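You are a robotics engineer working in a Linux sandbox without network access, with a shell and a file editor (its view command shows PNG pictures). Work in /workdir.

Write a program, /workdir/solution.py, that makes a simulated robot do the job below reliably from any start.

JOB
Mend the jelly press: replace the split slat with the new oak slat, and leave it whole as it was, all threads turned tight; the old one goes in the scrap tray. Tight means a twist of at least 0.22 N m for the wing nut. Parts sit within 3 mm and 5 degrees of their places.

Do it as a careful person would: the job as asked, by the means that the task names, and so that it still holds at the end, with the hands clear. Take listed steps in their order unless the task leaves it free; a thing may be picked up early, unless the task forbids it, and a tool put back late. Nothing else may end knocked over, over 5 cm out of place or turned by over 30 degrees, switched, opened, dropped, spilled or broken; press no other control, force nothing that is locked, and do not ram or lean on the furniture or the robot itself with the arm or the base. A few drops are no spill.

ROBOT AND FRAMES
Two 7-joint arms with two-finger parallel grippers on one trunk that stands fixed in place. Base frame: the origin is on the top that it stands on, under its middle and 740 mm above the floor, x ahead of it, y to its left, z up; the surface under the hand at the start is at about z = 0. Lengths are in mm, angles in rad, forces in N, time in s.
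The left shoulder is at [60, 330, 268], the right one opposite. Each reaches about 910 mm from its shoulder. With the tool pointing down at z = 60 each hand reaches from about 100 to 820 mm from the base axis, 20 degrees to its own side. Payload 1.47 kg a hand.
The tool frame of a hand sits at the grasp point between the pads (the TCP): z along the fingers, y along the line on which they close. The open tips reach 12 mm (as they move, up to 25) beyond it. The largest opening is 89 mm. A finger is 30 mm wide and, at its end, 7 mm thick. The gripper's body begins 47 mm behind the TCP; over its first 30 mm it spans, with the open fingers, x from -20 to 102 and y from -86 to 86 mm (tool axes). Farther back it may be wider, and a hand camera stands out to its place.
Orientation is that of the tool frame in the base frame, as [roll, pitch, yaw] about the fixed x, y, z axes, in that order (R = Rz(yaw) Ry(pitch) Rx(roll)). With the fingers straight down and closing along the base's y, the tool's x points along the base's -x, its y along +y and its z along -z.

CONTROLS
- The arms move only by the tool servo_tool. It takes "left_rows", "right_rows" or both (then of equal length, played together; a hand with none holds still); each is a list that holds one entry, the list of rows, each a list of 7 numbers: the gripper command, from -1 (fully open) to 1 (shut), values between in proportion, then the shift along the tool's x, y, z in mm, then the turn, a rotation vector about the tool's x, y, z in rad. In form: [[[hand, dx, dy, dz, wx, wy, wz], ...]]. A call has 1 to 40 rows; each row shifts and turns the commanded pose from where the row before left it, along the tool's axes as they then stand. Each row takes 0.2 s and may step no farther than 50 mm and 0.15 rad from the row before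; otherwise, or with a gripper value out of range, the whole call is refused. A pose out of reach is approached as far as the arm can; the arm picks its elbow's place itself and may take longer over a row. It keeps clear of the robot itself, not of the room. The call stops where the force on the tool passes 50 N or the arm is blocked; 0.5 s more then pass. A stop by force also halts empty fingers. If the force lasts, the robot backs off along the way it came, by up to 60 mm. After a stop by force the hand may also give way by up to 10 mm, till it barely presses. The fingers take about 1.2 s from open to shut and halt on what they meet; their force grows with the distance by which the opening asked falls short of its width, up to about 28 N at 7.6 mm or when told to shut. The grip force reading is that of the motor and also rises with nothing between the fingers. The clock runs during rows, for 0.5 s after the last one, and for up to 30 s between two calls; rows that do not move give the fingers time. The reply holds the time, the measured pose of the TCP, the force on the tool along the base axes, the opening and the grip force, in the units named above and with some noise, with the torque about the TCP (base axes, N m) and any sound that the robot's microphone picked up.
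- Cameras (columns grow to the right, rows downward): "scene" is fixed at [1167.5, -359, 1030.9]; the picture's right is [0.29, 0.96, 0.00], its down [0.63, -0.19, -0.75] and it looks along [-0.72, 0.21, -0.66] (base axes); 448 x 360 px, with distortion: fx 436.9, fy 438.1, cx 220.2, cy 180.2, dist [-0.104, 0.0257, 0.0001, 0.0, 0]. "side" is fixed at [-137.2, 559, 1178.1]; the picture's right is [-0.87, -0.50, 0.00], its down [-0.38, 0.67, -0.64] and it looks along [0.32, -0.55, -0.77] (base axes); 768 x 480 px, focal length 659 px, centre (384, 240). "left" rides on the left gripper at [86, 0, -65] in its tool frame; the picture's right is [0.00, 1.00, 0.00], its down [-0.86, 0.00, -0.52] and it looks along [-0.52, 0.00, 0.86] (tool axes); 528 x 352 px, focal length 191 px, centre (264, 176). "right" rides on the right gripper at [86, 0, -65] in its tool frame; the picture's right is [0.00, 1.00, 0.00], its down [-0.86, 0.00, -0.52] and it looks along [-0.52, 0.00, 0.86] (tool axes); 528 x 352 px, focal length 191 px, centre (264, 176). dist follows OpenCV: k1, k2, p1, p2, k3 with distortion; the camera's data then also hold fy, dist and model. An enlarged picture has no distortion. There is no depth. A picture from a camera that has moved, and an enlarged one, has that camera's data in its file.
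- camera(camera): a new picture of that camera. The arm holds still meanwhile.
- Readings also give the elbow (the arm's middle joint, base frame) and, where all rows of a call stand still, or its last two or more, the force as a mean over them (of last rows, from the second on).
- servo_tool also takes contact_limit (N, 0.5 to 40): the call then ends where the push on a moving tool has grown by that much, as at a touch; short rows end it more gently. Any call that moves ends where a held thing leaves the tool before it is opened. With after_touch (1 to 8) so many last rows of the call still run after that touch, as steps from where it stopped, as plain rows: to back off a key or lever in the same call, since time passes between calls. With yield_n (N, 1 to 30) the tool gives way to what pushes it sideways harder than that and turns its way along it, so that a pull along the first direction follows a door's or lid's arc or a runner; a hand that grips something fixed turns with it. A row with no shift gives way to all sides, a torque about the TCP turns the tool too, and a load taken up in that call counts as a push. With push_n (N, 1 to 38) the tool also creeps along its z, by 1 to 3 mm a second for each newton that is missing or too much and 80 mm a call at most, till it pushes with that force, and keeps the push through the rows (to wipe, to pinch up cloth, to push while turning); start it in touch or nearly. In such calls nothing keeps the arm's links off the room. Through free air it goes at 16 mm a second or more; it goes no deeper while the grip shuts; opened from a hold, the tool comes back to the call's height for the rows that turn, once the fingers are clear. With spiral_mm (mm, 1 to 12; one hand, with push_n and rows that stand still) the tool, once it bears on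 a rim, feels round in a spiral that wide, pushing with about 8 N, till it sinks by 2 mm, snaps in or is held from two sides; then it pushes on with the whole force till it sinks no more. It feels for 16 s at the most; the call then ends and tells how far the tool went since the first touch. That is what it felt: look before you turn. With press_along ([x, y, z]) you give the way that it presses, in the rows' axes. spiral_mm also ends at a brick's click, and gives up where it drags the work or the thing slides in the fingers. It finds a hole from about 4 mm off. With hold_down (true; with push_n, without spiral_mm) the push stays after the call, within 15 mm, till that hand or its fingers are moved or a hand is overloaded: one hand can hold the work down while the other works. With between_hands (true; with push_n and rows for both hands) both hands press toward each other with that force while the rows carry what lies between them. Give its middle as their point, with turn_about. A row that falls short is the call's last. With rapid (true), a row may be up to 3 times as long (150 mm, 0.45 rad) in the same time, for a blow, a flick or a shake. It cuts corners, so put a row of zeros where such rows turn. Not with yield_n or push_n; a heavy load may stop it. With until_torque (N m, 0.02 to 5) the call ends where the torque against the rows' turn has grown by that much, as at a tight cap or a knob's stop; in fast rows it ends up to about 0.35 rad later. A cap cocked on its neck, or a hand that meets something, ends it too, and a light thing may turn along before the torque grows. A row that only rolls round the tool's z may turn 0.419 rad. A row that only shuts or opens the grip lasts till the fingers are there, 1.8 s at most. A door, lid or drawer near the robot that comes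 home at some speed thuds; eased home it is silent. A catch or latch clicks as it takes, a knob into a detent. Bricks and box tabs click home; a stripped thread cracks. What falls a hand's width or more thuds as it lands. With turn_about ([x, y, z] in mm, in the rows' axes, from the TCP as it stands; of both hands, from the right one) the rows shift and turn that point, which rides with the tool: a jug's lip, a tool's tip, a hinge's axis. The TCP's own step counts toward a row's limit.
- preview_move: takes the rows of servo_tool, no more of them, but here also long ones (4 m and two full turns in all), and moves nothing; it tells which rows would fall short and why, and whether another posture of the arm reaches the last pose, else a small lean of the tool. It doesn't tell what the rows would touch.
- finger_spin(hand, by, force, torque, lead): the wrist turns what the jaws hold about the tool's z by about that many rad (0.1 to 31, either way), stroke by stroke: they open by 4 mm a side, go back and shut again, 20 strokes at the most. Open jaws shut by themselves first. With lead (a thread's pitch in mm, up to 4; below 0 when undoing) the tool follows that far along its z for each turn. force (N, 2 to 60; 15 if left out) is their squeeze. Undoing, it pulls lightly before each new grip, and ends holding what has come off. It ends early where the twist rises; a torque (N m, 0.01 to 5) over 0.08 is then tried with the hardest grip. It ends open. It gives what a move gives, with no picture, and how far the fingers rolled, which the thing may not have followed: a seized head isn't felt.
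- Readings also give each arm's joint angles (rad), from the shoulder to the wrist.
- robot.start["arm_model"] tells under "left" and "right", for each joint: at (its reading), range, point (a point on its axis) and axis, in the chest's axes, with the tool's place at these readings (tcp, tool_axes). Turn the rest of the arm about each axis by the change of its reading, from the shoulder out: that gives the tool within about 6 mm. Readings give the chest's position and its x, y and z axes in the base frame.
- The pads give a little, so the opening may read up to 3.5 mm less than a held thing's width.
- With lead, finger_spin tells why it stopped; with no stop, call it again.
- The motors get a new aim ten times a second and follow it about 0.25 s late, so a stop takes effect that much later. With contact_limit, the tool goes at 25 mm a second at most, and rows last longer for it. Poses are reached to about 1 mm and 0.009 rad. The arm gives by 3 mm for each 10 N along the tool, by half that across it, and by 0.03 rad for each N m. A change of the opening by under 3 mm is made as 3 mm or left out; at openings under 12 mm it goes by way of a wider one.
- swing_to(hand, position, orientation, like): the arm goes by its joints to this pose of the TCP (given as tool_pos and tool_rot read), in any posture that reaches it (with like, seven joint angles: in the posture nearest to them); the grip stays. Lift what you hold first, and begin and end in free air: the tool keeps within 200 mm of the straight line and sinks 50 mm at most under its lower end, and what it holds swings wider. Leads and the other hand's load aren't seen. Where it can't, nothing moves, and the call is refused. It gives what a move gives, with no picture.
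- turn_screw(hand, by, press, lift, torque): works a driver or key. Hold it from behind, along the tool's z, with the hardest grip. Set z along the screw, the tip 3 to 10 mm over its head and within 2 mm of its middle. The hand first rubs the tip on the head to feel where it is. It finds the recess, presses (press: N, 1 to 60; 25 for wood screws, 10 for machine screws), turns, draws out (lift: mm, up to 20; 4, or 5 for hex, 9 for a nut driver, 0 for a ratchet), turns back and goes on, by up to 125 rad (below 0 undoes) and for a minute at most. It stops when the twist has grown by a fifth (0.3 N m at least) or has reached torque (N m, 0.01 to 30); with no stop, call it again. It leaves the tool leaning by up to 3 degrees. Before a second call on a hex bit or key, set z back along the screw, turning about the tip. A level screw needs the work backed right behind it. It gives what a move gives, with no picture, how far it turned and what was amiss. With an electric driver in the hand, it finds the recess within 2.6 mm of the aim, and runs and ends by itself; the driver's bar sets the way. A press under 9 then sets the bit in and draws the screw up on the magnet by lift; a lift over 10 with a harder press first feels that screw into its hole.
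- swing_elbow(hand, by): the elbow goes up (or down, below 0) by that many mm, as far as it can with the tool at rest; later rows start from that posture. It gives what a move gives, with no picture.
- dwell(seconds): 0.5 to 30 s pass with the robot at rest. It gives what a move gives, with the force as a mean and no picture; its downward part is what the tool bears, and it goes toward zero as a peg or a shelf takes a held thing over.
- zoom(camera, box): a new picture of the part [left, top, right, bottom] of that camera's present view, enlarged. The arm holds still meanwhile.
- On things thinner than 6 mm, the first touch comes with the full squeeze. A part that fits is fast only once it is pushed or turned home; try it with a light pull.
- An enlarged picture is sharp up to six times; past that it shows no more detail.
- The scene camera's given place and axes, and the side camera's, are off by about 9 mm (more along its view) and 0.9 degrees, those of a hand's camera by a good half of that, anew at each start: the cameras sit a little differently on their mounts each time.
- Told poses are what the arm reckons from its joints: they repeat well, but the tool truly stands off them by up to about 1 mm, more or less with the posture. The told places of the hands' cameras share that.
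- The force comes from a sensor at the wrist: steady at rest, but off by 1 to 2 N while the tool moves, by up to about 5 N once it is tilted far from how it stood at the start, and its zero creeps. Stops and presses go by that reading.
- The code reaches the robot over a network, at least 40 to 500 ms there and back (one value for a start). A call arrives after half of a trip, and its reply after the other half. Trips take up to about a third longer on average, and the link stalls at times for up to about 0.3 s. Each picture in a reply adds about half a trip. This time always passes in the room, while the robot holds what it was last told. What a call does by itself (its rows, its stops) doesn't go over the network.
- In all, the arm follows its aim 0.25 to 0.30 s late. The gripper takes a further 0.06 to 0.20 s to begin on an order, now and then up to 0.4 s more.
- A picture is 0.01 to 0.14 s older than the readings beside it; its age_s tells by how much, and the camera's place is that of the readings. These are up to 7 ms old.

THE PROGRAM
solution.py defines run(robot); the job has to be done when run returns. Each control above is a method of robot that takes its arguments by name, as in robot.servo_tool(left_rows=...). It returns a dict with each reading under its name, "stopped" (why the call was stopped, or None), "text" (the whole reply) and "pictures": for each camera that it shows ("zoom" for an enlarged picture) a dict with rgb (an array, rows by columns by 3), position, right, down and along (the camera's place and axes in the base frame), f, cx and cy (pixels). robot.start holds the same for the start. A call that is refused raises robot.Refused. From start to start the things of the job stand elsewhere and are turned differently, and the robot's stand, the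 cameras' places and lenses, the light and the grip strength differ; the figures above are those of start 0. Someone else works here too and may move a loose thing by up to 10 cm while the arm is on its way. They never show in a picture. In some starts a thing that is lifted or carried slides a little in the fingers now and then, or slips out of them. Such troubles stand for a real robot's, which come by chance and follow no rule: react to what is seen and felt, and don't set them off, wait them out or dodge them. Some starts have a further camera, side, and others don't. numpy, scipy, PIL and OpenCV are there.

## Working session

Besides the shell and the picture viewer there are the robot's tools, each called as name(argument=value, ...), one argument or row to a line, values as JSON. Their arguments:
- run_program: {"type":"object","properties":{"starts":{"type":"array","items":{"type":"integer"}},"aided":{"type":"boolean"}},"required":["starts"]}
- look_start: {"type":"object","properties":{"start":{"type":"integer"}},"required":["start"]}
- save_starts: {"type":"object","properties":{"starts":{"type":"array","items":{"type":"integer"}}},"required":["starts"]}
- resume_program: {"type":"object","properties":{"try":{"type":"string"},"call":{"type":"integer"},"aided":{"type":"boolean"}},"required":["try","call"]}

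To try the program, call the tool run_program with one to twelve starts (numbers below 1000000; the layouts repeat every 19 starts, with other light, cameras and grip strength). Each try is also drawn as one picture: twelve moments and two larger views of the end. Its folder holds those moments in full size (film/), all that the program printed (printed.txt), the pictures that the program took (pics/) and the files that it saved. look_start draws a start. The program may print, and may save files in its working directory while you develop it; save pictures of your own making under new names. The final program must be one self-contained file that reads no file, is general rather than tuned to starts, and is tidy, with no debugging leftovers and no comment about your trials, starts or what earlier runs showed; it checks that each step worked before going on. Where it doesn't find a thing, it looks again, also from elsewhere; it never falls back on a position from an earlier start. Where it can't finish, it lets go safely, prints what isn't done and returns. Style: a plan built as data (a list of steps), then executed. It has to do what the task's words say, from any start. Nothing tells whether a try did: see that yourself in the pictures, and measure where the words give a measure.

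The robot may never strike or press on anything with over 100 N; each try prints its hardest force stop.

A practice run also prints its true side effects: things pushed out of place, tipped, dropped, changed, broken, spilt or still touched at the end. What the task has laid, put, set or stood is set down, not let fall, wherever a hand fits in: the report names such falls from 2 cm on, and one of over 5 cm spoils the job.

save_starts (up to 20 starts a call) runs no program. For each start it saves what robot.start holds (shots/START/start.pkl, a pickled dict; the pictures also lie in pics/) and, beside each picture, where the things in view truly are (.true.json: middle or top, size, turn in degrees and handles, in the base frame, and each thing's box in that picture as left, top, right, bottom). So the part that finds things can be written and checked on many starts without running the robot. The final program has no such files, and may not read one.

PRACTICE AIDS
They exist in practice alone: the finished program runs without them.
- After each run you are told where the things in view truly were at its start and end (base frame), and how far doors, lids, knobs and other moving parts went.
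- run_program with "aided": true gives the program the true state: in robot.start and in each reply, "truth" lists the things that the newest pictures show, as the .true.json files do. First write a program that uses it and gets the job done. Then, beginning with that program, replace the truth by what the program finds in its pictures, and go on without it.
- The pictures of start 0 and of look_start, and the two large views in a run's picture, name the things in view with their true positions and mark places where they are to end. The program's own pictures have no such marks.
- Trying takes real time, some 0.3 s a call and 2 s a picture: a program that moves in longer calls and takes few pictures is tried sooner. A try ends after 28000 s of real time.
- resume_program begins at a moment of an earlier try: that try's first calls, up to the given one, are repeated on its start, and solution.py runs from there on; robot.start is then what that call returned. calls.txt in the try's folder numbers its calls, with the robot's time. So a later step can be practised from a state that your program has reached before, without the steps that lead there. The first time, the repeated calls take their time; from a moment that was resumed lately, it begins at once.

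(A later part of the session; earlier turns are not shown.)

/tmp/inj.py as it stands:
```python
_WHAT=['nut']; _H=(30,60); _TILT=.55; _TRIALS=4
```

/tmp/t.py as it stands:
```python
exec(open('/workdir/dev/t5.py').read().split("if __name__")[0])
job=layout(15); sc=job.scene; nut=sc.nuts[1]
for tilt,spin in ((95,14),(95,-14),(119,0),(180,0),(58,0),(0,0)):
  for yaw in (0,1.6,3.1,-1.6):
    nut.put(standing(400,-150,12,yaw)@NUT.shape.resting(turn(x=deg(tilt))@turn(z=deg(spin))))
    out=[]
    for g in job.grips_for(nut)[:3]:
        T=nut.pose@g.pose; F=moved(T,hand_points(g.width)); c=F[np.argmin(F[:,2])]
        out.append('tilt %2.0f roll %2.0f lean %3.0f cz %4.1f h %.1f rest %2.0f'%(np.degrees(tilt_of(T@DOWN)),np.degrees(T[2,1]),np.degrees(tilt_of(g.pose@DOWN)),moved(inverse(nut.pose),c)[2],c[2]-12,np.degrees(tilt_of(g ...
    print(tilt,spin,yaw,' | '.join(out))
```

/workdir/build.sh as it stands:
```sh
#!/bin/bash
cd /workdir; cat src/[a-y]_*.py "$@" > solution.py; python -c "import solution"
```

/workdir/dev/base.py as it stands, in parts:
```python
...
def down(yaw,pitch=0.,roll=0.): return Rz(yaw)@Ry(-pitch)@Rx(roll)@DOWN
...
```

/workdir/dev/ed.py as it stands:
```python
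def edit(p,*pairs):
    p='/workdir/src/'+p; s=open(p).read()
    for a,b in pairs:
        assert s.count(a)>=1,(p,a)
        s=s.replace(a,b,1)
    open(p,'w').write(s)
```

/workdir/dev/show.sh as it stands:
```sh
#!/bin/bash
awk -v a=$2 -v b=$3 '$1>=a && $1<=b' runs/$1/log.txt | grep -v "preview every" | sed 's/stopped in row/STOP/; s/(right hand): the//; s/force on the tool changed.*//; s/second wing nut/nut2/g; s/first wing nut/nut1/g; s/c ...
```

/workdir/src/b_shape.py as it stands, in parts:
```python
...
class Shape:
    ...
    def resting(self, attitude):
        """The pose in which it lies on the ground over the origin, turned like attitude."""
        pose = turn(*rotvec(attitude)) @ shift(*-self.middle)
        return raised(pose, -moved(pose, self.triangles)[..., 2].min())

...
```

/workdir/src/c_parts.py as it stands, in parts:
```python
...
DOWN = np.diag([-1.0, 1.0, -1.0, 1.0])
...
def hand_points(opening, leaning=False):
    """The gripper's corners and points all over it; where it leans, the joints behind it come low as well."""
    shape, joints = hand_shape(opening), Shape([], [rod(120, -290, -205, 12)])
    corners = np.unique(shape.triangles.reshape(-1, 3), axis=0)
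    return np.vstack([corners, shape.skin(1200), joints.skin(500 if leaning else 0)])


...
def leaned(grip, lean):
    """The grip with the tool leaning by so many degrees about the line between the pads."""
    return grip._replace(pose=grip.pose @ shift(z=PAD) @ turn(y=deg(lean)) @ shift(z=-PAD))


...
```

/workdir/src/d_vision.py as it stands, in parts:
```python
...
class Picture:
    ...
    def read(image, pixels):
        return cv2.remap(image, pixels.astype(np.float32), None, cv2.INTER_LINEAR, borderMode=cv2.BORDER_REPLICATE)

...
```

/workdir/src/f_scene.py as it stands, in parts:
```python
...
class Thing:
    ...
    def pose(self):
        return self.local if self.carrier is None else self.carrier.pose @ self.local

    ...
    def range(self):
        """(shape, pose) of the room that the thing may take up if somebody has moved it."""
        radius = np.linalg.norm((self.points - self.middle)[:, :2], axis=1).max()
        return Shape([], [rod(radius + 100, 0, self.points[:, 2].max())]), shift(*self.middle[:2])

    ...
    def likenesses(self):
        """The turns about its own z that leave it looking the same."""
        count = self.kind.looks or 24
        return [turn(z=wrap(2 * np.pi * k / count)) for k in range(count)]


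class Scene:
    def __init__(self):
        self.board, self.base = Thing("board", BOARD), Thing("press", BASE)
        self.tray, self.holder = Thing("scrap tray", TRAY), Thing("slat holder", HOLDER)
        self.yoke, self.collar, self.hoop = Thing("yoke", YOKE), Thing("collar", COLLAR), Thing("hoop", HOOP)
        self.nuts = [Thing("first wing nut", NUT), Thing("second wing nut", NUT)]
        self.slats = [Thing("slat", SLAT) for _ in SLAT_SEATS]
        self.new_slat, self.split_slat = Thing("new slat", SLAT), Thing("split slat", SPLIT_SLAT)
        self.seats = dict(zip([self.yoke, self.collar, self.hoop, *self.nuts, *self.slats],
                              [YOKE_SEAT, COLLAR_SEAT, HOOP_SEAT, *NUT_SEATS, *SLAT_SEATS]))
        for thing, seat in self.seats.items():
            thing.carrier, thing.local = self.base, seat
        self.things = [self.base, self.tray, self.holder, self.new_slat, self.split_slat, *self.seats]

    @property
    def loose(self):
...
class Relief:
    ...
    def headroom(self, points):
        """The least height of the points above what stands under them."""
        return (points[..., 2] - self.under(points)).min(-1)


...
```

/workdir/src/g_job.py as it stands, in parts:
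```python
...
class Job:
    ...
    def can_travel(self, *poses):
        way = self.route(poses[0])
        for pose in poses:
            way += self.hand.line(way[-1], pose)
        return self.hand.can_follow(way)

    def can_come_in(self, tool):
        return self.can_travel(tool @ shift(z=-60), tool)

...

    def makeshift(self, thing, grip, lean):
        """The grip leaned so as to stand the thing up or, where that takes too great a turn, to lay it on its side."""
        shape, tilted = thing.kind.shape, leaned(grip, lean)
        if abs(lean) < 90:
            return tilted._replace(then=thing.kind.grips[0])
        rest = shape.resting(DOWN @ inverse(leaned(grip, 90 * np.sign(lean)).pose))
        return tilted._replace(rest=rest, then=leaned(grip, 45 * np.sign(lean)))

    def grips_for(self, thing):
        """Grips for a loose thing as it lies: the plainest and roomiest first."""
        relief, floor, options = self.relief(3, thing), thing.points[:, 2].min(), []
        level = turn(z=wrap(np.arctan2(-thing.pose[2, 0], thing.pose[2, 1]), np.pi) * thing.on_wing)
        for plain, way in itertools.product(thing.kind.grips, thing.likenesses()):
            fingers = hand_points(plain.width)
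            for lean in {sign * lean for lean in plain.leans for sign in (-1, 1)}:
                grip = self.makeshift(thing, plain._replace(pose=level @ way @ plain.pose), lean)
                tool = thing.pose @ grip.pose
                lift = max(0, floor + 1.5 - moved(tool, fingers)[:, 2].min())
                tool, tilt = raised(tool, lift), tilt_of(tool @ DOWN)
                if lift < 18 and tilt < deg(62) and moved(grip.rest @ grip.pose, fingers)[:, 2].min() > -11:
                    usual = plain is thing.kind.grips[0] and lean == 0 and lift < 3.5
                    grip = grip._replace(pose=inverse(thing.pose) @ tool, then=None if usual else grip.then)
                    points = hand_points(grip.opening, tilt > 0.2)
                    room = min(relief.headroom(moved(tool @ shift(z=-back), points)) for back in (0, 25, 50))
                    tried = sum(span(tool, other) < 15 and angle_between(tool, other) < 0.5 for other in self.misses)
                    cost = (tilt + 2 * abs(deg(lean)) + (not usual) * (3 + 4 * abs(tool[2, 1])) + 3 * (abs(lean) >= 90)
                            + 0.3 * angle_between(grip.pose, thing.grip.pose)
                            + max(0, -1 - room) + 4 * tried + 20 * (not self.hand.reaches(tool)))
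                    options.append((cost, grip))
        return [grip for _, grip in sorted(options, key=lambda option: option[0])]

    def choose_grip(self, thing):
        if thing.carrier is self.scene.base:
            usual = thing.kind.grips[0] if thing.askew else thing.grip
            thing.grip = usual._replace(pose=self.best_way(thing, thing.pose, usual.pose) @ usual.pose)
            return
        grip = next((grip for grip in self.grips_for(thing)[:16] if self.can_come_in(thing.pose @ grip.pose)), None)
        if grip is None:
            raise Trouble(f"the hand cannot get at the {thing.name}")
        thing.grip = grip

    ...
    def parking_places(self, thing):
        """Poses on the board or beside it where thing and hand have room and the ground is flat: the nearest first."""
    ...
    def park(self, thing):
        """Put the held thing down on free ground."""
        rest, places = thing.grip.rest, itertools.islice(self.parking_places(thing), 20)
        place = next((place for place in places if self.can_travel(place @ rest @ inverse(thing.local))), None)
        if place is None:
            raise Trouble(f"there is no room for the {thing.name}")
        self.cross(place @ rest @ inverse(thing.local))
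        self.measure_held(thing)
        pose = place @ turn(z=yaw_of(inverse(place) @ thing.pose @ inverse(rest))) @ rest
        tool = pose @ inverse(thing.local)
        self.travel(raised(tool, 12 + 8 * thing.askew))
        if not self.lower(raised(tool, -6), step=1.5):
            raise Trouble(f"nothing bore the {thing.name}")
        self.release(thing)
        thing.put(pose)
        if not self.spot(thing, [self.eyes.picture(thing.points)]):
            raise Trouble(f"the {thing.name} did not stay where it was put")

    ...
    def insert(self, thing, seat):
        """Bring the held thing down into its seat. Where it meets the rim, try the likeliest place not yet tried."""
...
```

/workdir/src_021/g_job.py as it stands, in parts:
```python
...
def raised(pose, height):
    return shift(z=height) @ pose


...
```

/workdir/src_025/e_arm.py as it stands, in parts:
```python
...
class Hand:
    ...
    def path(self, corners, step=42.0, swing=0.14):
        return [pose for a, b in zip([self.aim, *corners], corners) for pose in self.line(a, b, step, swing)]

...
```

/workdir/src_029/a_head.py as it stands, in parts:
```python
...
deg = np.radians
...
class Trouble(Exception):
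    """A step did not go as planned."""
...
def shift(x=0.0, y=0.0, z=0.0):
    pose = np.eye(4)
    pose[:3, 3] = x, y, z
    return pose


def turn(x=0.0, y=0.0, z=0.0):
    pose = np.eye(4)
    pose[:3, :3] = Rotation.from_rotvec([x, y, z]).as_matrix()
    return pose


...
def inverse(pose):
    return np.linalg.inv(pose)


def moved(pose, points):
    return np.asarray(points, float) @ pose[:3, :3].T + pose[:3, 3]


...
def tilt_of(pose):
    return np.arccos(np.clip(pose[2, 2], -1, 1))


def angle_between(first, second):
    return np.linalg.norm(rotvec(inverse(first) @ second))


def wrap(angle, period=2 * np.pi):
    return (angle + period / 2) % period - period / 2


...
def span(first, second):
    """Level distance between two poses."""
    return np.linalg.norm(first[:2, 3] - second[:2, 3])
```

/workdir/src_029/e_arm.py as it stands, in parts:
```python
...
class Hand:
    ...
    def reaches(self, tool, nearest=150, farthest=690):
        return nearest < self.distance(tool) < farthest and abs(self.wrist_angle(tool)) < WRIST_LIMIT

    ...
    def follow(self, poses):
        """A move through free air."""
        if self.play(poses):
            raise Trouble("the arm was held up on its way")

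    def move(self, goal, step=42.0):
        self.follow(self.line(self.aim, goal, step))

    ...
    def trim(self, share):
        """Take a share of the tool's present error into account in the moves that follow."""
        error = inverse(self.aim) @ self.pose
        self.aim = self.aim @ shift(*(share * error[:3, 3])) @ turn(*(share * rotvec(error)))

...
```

```bash
cd /workdir; dev/show.sh 036_start67 322 408 140 | grep -vE "n1 g-0.12|n1 g0.03"; dev/show.sh 036_start53 96 102;  dev/show.sh 036_start53 124 132; dev/show.sh 036_start69 294 301
```

```text
 323 t568 n24 g-0.12 [ 348.6 -239.3 82.5] J7 -1.18 F [0.0, 0.1, 0.2] Tz -0.02 w 50.2 ['hardest press of base, trunk or arm so far: 34 N']
 325 FIT fit_near nut2 0.89/0.86 163 col 0.91 [ 329.52 -210.26 24.79] y-144.71 t119.34 d [ 0.09 0.42 -0.47] 0.1s
 328 t573 n7 g-0.12 [ 339.4 -224.2 42.8] J7 -1.17 F [0.0, 0.2, 0.0] Tz -0.02 w 50.2 {'cl': 5} ['hardest press of base, trunk or arm so far: 
 330 t576 n9 g0.03 [ 339.9 -224.5 39.8] J7 -1.17 F [0.0, 0.1, 0.3] Tz -0.02 w 42.9 {'cl': 2} STOP 6 
 331 t578 n1 g1.00 [ 339.6 -224.6 40.6] J7 -1.17 F [0.1, -0.2, 1.1] Tz -0.02 w 38.0 ['hardest press of base, trunk or arm so far: 34 N']
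 332 t580 n7 g1.00 [ 339.4 -224.4 68.2] J7 -1.15 F [0.0, 0.0, -0.4] Tz -0.03 w 38.0 {'cl': 15} ['hardest press of base, trunk or arm so far:
 337 t585 n14 g1.00 [ 358.3 -201.4 84.5] J7 0.20 F [0.0, 0.0, -0.3] Tz -0.02 w 38.0 ['hardest press of base, trunk or arm so far: 34 N']
 338 FIT measure_held nut2 0.80/0.75 150 [ 360.03 -195.63 62.27] y155.04 t89.46 d [-1.42 -1.15 0.12] 0.2s
 339 t588 n5 g1.00 [ 358.5 -200.9 63.1] J7 0.21 F [0.0, 0.1, -0.2] Tz -0.02 w 38.0 {'cl': 8} ['hardest press of base, trunk or arm so far: 3
 340 t592 n18 g1.00 [ 359.5 -200.7 42.8] J7 0.23 F [-0.3, 0.1, 0.3] Tz -0.02 w 38.0 {'cl': 3.0} STOP 17 
 341 t594 n4 g1.00 [ 359.7 -200.8 42.8] J7 0.23 F [-0.1, 0.1, 0.5] Tz -0.02 w 38.0 {'cl': 3.0} STOP 2 
 342 t595 n1 g0.01 [ 359.7 -200.8 42.7] J7 0.23 F [0.0, 0.2, 0.1] Tz -0.02 w 43.9 ['hardest press of base, trunk or arm so far: 34 N']
 344 t598 n3 g-0.12 [ 360. -198.8 72.6] J7 0.21 F [0.1, 0.2, -0.2] Tz -0.03 w 50.2 ['hardest press of base, trunk or arm so far: 34 N']
 346 FIT fit_near nut2 0.60/0.58 163 col 0.75 [ 363.92 -196.26 20.25] y152.79 t94.47 d [ 2.52 -1.34 -0.68] 0.2s
 346 FIT fit_near nut2 0.88/0.85 177 col 0.83 [ 363.98 -196.15 20.32] y155.97 t95.33 d [ 2.58 -1.23 -0.6 ] 0.2s
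 347 preview right hand would fall short: row 6, 7, 8, 9, 11 (row 6: the arm would meet the robot's body; short by 8.0 mm and 0.087 rad; ano
 349 t601 n3 g-0.12 [ 358.1 -207. 79.6] J7 0.18 F [0.2, 0.3, 0.0] Tz -0.02 w 50.2 ['hardest press of base, trunk or arm so far: 34 N']
 351 FIT fit_near nut2 0.87/0.83 177 col 0.83 [ 363.94 -195.69 20.64] y155.78 t95.40 d [-0.04 0.45 0.32] 0.1s
 356 t608 n8 g-0.12 [ 359. -207. 38.3] J7 0.18 F [0.3, 0.2, -0.2] Tz -0.01 w 50.2 {'cl': 5} ['hardest press of base, trunk or arm so far: 34
 358 t611 n9 g0.03 [ 358.7 -206.2 36.7] J7 0.19 F [0.1, 0.2, 0.3] Tz -0.01 w 42.9 {'cl': 2} STOP 4 
 359 t613 n1 g1.00 [ 359.2 -206.1 37.1] J7 0.19 F [0.9, 0.2, 1.3] Tz -0.02 w 38.0 ['hardest press of base, trunk or arm so far: 34 N']
 360 t615 n7 g1.00 [ 358.2 -206.6 64.7] J7 0.17 F [0.2, 0.2, -0.5] Tz -0.02 w 38.0 {'cl': 15} ['hardest press of base, trunk or arm so far: 
 365 t619 n4 g1.00 [ 368.5 -192. 79.7] J7 0.23 F [0.2, 0.2, -0.5] Tz -0.02 w 38.0 ['hardest press of base, trunk or arm so far: 34 N']
 366 FIT measure_held nut2 0.78/0.75 164 [ 372.01 -183.83 61.39] y154.17 t90.03 d [-0.85 -0.66 -0.85] 0.2s
 367 t622 n5 g1.00 [ 369.4 -191.3 59.2] J7 0.24 F [0.1, 0.3, -0.3] Tz -0.02 w 38.0 {'cl': 8} ['hardest press of base, trunk or arm so far: 3
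 368 t626 n18 g1.00 [ 369.6 -190.5 38. ] J7 0.25 F [-0.3, 0.1, 0.3] Tz -0.02 w 38.0 {'cl': 3.0} STOP 17 
 369 t627 n4 g1.00 [ 369.3 -190.8 37.9] J7 0.25 F [-0.2, -0.2, 0.6] Tz -0.02 w 38.0 {'cl': 3.0} STOP 3 
 370 t629 n1 g0.01 [ 369.5 -190.7 37.9] J7 0.25 F [0.1, 0.3, -0.1] Tz -0.02 w 43.6 ['hardest press of base, trunk or arm so far: 34 N']
 372 t631 n3 g-0.12 [ 370.5 -189.2 67.9] J7 0.23 F [-0.1, 0.0, -0.2] Tz -0.02 w 49.5 ['hardest press of base, trunk or arm so far: 34 N']
 374 FIT fit_near nut2 0.83/0.81 177 col 0.84 [ 373.04 -182.06 20.59] y155.29 t95.33 d [ 0.03 0.42 -0.35] 0.1s
 376 t634 n2 g-0.12 [ 367.6 -193.2 79.5] J7 0.21 F [0.3, 0.0, -0.1] Tz -0.01 w 49.5 {'cl': 8} ['hardest press of base, trunk or arm so far: 
 377 FIT fit_near nut2 0.90/0.88 177 col 0.84 [ 373.24 -182.16 20.47] y155.53 t95.49 d [ 0.2 -0.11 -0.12] 0.1s
 381 t640 n8 g-0.12 [ 368.1 -193.1 37.5] J7 0.23 F [0.2, 0.2, -0.1] Tz -0.02 w 49.5 {'cl': 5} ['hardest press of base, trunk or arm so far: 
 383 t642 n9 g0.03 [ 368.3 -192.6 36.4] J7 0.24 F [0.0, 0.1, 0.3] Tz -0.01 w 43.6 {'cl': 2} STOP 4 
 384 t644 n1 g1.00 [ 367.9 -192.4 37. ] J7 0.24 F [0.4, 0.3, 1.1] Tz -0.02 w 38.0 ['hardest press of base, trunk or arm so far: 34 N']
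 385 t646 n7 g1.00 [ 367.6 -192.4 64.3] J7 0.22 F [0.3, 0.3, -0.5] Tz -0.03 w 38.0 {'cl': 15} ['hardest press of base, trunk or arm so far: 
 390 t649 n3 g1.00 [ 368.5 -203.5 79.5] J7 0.20 F [0.3, 0.1, -0.3] Tz -0.02 w 38.0 ['hardest press of base, trunk or arm so far: 34 N']
 391 FIT measure_held nut2 0.77/0.73 162 [ 371.9 -194.71 61.52] y153.63 t89.91 d [-0.81 -0.13 -0.4 ] 0.3s
 392 t652 n5 g1.00 [ 370. -203. 58.6] J7 0.22 F [-0.1, 0.1, -0.3] Tz -0.01 w 38.0 {'cl': 8} ['hardest press of base, trunk or arm so far: 34
 393 t656 n18 g1.00 [ 370. -203. 38.] J7 0.23 F [0.0, 0.3, 0.2] Tz -0.02 w 38.0 {'cl': 3.0} STOP 17 
 394 t658 n4 g1.00 [ 370.1 -203. 38. ] J7 0.23 F [-0.1, 0.2, 0.3] Tz -0.01 w 38.0 {'cl': 3.0} STOP 2 
 395 t659 n1 g0.01 [ 370.2 -203. 38. ] J7 0.23 F [0.1, 0.1, 0.0] Tz -0.01 w 44.6 ['hardest press of base, trunk or arm so far: 34 N']
 397 t661 n3 g-0.12 [ 370.1 -201.6 67.7] J7 0.21 F [0.0, 0.1, -0.1] Tz -0.02 w 50.5 ['hardest press of base, trunk or arm so far: 34 N']
 399 FIT fit_near nut2 0.84/0.81 177 col 0.83 [ 373.46 -194.27 20.63] y154.68 t95.21 d [-0.17 0.23 -0.29] 0.1s
 400 preview right hand would fall short: row 7, 8, 9, 11 (row 7: the arm would meet the robot's body; short by 14.0 mm and 0.122 rad; anoth
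 402 t664 n3 g-0.12 [ 367.5 -205.8 80.1] J7 0.18 F [0.1, -0.2, -0.2] Tz -0.01 w 50.5 {'cl': 8} ['hardest press of base, trunk or arm so far:
 403 FIT fit_near nut2 0.88/0.86 177 col 0.83 [ 373.78 -194.25 20.63] y154.79 t95.53 d [ 0.32 0.02 -0.01] 0.1s
 406 t669 n8 g-0.12 [ 368. -205. 38.7] J7 0.21 F [0.0, 0.3, -0.1] Tz -0.01 w 50.5 {'cl': 5} ['hardest press of base, trunk or arm so far: 34
 408 t672 n9 g0.03 [ 367.9 -204.7 36.2] J7 0.21 F [0.0, 0.3, 0.5] Tz -0.01 w 43.6 {'cl': 2} STOP 6 

 96 t176 n4 g1.00 [249.3 10.1 229.5] J7 -2.62 F [-2.4, -0.9, -1.3] Tz -0.01 w 17.2 {'cl': 3} 
 97 t177 n2 g1.00 [250.1 10. 242.4] J7 -2.62 F [-0.1, 0.1, -0.6] Tz -0.01 w 17.2 
 102 t181 n40 g1.00 [259.4 -3.8 253. ] J7 -2.19 F [0.2, 0.0, 0.0] Tz -0.01 w 0.0 STOP 5 held thing left the tool; the commanded pose is now the ['heard: thud']
 102 PRINT nut2: it slipped out of the fingers

 124 t238 n1 g-0.12 [ 288.5 -298.7 298.9] J7 0.25 F [0.3, -0.1, -0.2] Tz -0.01 w 49.9 
 125 t242 n16 g-0.12 [151.7 -35.2 327.3] J7 -0.27 F [0.3, -0.1, 0.0] Tz 0.0 w 49.9 
 126 t250 n40 g-0.12 [150.8 -36.5 127.5] J7 -0.28 F [0.3, -0.3, 0.1] Tz 0.0 w 49.9 {'cl': 8} 
 127 t253 n12 g-0.12 [151. -36.9 67.3] J7 -0.29 F [0.2, -0.2, 0.0] Tz 0.0 w 49.9 {'cl': 8} 
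 128 FIT fit_near nut2 0.90/0.88 177 col 0.69 [151.73 -20.62 9.64] y-5.47 t95.46 d [-0.14 -0.23 -0.22] 0.1s
 129 t255 n1 g-0.12 [151.3 -35. 47.3] J7 -0.29 F [0.0, -0.3, -0.2] Tz 0.0 w 49.9 
 130 t255 n1 g-0.12 [151. -33.1 48.1] J7 -0.29 F [0.2, -0.3, -0.1] Tz 0.0 w 49.9 
 131 t258 n8 g-0.12 [151.1 -33.2 34.3] J7 -0.29 F [-0.3, -0.5, 1.6] Tz 0.0 w 49.9 {'cl': 5} STOP 7 
 132 t258 n1 g-0.12 [151.1 -32.8 48.2] J7 -0.29 F [0.1, -0.1, -0.2] Tz -0.01 w 49.9 
 132 PRINT nut2: the fingers met something beside the nut2

 298 t503 n14 g1.00 [ 395.2 -353.2 88.1] J7 1.34 F [-0.5, 1.0, 0.0] Tz 0.0 w 17.3 
 299 FIT measure_held nut2 0.73/0.59 148 [ 395.31 -353.65 59.09] y138.98 t2.55 d [-0.05 -0.05 -1.72] 0.2s
 300 t506 n7 g1.00 [ 396.1 -352.9 57.5] J7 1.39 F [-0.6, 1.0, -0.2] Tz 0.01 w 17.3 {'cl': 8} 
 301 t509 n12 g1.00 [ 396.3 -352.8 39.5] J7 1.42 F [-0.4, 1.2, 0.1] Tz 0.03 w 17.3 {'cl': 3.0} 
 301 PRINT nut2: nothing bore the nut2
```

```bash
cd /workdir; python - <<'E'
import sys; sys.path.insert(0,'dev')
from ed import edit
s=open('src/g_job.py').read()
a=s.index("    def makeshift(self"); b=s.index("    def choose_grip(")
s=s[:a]+'''    def grips_for(self, thing):
        """Grips for a loose thing as it lies: the plainest and roomiest first."""
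        relief, floor, options = self.relief(3, thing), thing.points[:, 2].min(), []
        for grip in thing.possible_grips():
            tool, fingers = thing.pose @ grip.pose, hand_points(grip.width)
            lift = max(0, floor + 1.5 - moved(tool, fingers)[:, 2].min())
            tool, tilt, lean = raised(tool, lift), tilt_of(tool @ DOWN), tilt_of(grip.pose @ DOWN)
            if lift > 18 or tilt > deg(62) or moved(grip.rest @ grip.pose, fingers)[:, 2].min() < -11:
                continue
            grip = grip._replace(pose=inverse(thing.pose) @ tool, then=grip.then or (grip if lift > 3.5 else None))
            points = hand_points(grip.opening, tilt > 0.2)
            room = min(relief.headroom(moved(tool @ shift(z=-back), points)) for back in (0, 25, 50))
            tried = sum(span(tool, other) < 15 and angle_between(tool, other) < 0.5 for other in self.misses)
            cost = (tilt + 2 * lean + 3 * (lean > deg(85)) + (grip.then is not None) * (3 + 4 * abs(tool[2, 1]))
                    + 0.3 * angle_between(grip.pose, thing.grip.pose)
                    + max(0, -1 - room) + 4 * tried + 20 * (not self.hand.reaches(tool)))
            options.append((cost, grip))
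        return [grip for _, grip in sorted(options, key=lambda option: option[0])]

'''+s[b:]
open('src/g_job.py','w').write(s)
edit('f_scene.py',('''        return [turn(z=wrap(2 * np.pi * k / count)) for k in range(count)]
''','''        return [turn(z=wrap(2 * np.pi * k / count)) for k in range(count)]

    def possible_grips(self):
        """The usual grip, and makeshift ones that stand the thing up or, where that is too great a turn, lay it down."""
        usual = self.kind.grips[0]
        level = turn(z=wrap(np.arctan2(-self.pose[2, 0], self.pose[2, 1]), np.pi) * self.on_wing)
        for plain, way in itertools.product(self.kind.grips, self.likenesses()):
            grip = plain._replace(pose=level @ way @ plain.pose)
            for lean in {sign * lean for lean in plain.leans for sign in (-1, 1)}:
                if abs(lean) < 90:
                    yield leaned(grip, lean)._replace(then=usual if lean or plain is not usual else None)
                    continue
                rest = self.kind.shape.resting(DOWN @ inverse(leaned(grip, 90 * np.sign(lean)).pose))
                laying = leaned(grip, lean)._replace(rest=rest, then=leaned(grip, 45 * np.sign(lean)))
                yield laying
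                if self.on_wing and abs(lean) < 100:
                    yield laying._replace(pose=laying.pose @ turn(z=np.pi / 2), opening=34, width=22)
'''))
edit('g_job.py',("""        rest, places = thing.grip.rest, itertools.islice(self.parking_places(thing), 20)
        place = next((place for place in places if self.can_travel(place @ rest @ inverse(thing.local))), None)
""","""        rest, then = thing.grip.rest, thing.grip.then
        place = next((place for place in itertools.islice(self.parking_places(thing), 30)
                      if self.can_travel(place @ rest @ inverse(thing.local))
                      and (not then or self.can_come_in(place @ rest @ then.pose))), None)
"""))
edit('e_arm.py',("""            raise Trouble("the arm was held up on its way")
""","""            raise Trouble("the arm was held up on its way")
        if np.linalg.norm((self.aim - self.pose)[:3, 3]) > 3:
            self.trim(1.0)
"""))
E
python /tmp/t.py | cut -c1-170; ./build.sh dev/z_debug.py dev/h_drop.py /tmp/inj.py; python dev/t5.py
```

```text
95 14 0 tilt 55 roll  0 lean  40 cz 13.9 h 1.5 rest  0 | tilt 40 roll  0 lean  55 cz 14.9 h 1.5 rest  0 | tilt  1 roll  1 lean  94 cz 30.4 h 1.5 rest 90
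95 14 1.6 tilt  1 roll  1 lean  94 cz 30.4 h 1.5 rest 90 | tilt  1 roll  0 lean  94 cz 27.4 h 1.5 rest 90 | tilt  1 roll  0 lean  94 cz 27.4 h 1.5 rest 90
95 14 3.1 tilt  1 roll  1 lean  94 cz 30.4 h 1.5 rest 90 | tilt  1 roll  0 lean  94 cz 27.4 h 1.5 rest 90 | tilt  1 roll  0 lean  94 cz 27.4 h 1.5 rest 90
95 14 -1.6 tilt 40 roll  0 lean  55 cz 14.9 h 1.5 rest  0 | tilt  1 roll  1 lean  94 cz 30.4 h 1.5 rest 90 | tilt  1 roll  0 lean  94 cz 27.4 h 1.5 rest 90
95 -14 0 tilt 55 roll -0 lean  40 cz 13.9 h 1.5 rest  0 | tilt 40 roll  0 lean  55 cz 14.9 h 1.5 rest  0 | tilt  1 roll  1 lean  94 cz 30.4 h 1.5 rest 90
95 -14 1.6 tilt  1 roll  1 lean  94 cz 30.4 h 1.5 rest 90 | tilt  1 roll -0 lean  94 cz 27.4 h 1.5 rest 90 | tilt  1 roll  0 lean  94 cz 27.4 h 1.5 rest 90
95 -14 3.1 tilt  1 roll  1 lean  94 cz 30.4 h 1.5 rest 90 | tilt  1 roll -0 lean  94 cz 27.4 h 1.5 rest 90 | tilt  1 roll  0 lean  94 cz 27.4 h 1.5 rest 90
95 -14 -1.6 tilt 40 roll  0 lean  55 cz 14.9 h 1.5 rest  0 | tilt  1 roll  1 lean  94 cz 30.4 h 1.5 rest 90 | tilt  1 roll -0 lean  94 cz 27.4 h 1.5 rest 90
119 0 0 tilt 25 roll  0 lean  94 cz 23.4 h 1.5 rest 90 | tilt 25 roll -0 lean  94 cz 23.4 h 1.5 rest 90 | tilt  4 roll  0 lean 115 cz 27.3 h 1.5 rest 90
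119 0 1.6 tilt  4 roll  0 lean 115 cz 27.3 h 1.5 rest 90 | tilt  4 roll -0 lean 115 cz 27.3 h 1.5 rest 90 | tilt 16 roll  0 lean 135 cz  3.4 h 1.5 rest 90
119 0 3.1 tilt  4 roll  0 lean 115 cz 27.3 h 1.5 rest 90 | tilt  4 roll -0 lean 115 cz 27.3 h 1.5 rest 90 | tilt 16 roll  0 lean 135 cz  3.4 h 1.5 rest 90
119 0 -1.6 tilt 25 roll  0 lean  94 cz 23.4 h 1.5 rest 90 | tilt 25 roll -0 lean  94 cz 23.4 h 1.5 rest 90 | tilt  4 roll  0 lean 115 cz 27.3 h 1.5 rest 90
180 0 0 tilt 45 roll  0 lean 135 cz 20.5 h 1.5 rest 90 | tilt 45 roll -0 lean 135 cz 20.5 h 1.5 rest 90 | tilt 45 roll -0 lean 135 cz 20.5 h 1.5 rest 90
180 0 1.6 tilt 45 roll  0 lean 135 cz 20.5 h 1.5 rest 90 | tilt 45 roll -0 lean 135 cz 20.5 h 1.5 rest 90 | tilt 45 roll -0 lean 135 cz 20.5 h 1.5 rest 90
180 0 3.1 tilt 45 roll  0 lean 135 cz 20.5 h 1.5 rest 90 | tilt 45 roll -0 lean 135 cz 20.5 h 1.5 rest 90 | tilt 45 roll -0 lean 135 cz 20.5 h 1.5 rest 90
180 0 -1.6 tilt 45 roll  0 lean 135 cz 20.5 h 1.5 rest 90 | tilt 45 roll -0 lean 135 cz 20.5 h 1.5 rest 90 | tilt 45 roll  0 lean 135 cz 20.5 h 1.5 rest 90
58 0 0 tilt 38 roll -0 lean  20 cz 10.9 h 1.5 rest  0 | tilt 38 roll  0 lean  20 cz 10.9 h 1.5 rest  0 | tilt 58 roll -0 lean   0 cz  5.8 h 1.5 rest  0
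58 0 1.6 tilt 18 roll -0 lean  40 cz 15.3 h 1.5 rest  0 | tilt  3 roll  0 lean  55 cz 15.7 h 2.4 rest  0 | tilt 36 roll -0 lean  94 cz -1.3 h 1.5 rest 90
58 0 3.1 tilt 18 roll  0 lean  40 cz 15.3 h 1.5 rest  0 | tilt 18 roll -0 lean  40 cz 15.3 h 1.5 rest  0 | tilt  3 roll  0 lean  55 cz 15.7 h 2.4 rest  0
58 0 -1.6 tilt 38 roll -0 lean  20 cz 10.9 h 1.5 rest  0 | tilt 38 roll  0 lean  20 cz 10.9 h 1.5 rest  0 | tilt 18 roll  0 lean  40 cz 15.3 h 1.5 rest  0
0 0 0 tilt  0 roll  0 lean   0 cz  2.5 h 2.5 rest  0 | tilt  0 roll  0 lean   0 cz  2.5 h 2.5 rest  0 | tilt  0 roll  0 lean   0 cz  2.9 h 2.9 rest  0
0 0 1.6 tilt  0 roll  0 lean   0 cz  2.5 h 2.5 rest  0 | tilt  0 roll  0 lean   0 cz  2.5 h 2.5 rest  0 | tilt  0 roll  0 lean   0 cz  2.9 h 2.9 rest  0
0 0 3.1 tilt  0 roll  0 lean   0 cz  2.5 h 2.5 rest  0 | tilt  0 roll  0 lean   0 cz  2.5 h 2.5 rest  0 | tilt  0 roll  0 lean   0 cz  2.9 h 2.9 rest  0
0 0 -1.6 tilt  0 roll  0 lean   0 cz  2.5 h 2.5 rest  0 | tilt  0 roll  0 lean   0 cz  2.5 h 2.5 rest  0 | tilt  0 roll  0 lean   0 cz  2.9 h 2.9 rest  0
0 521 2 . . . . . . 5.2s | 1 453 3 . . . . . . 4.9s | 2 475 5 . . . . . . 4.4s | 3 499 4 . . . . . . 6.5s | 4 527 7 . . . . . . 4.5s | 5 271 3 . . . . . . 6.6s | 6 390 6 . . . . . . 4.3s | 7 531 7 . . . . . . 4.8s | 8 448 4 . . . . . . 6.6s | 9 582 4 . . . . . . 7.9s | 10 317 7 . . . . . . 3.7s | 11 208 6 . . . . . . 4.0s | 12 501 6 . . . . . . 5.8s | 13 595 4 . . . . . . 3.3s | 14 517 5 . . . . . . 5.4s | 15 599 4 . . . . . . 4.3s | 16 219 3 . . . . . . 4.0s | 17 629 5 . . . . . . 3.5s | 18 217 7 . . . . . . 3.3s | 
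```

```bash
cd /workdir; ./build.sh dev/z_debug.py; rm -rf src_037; cp -r src src_037; df -h /workdir | tail -1; du -sh runs
```

```text
/dev/vda        252G  4.0G   78G   5% /
2.5G	runs
```

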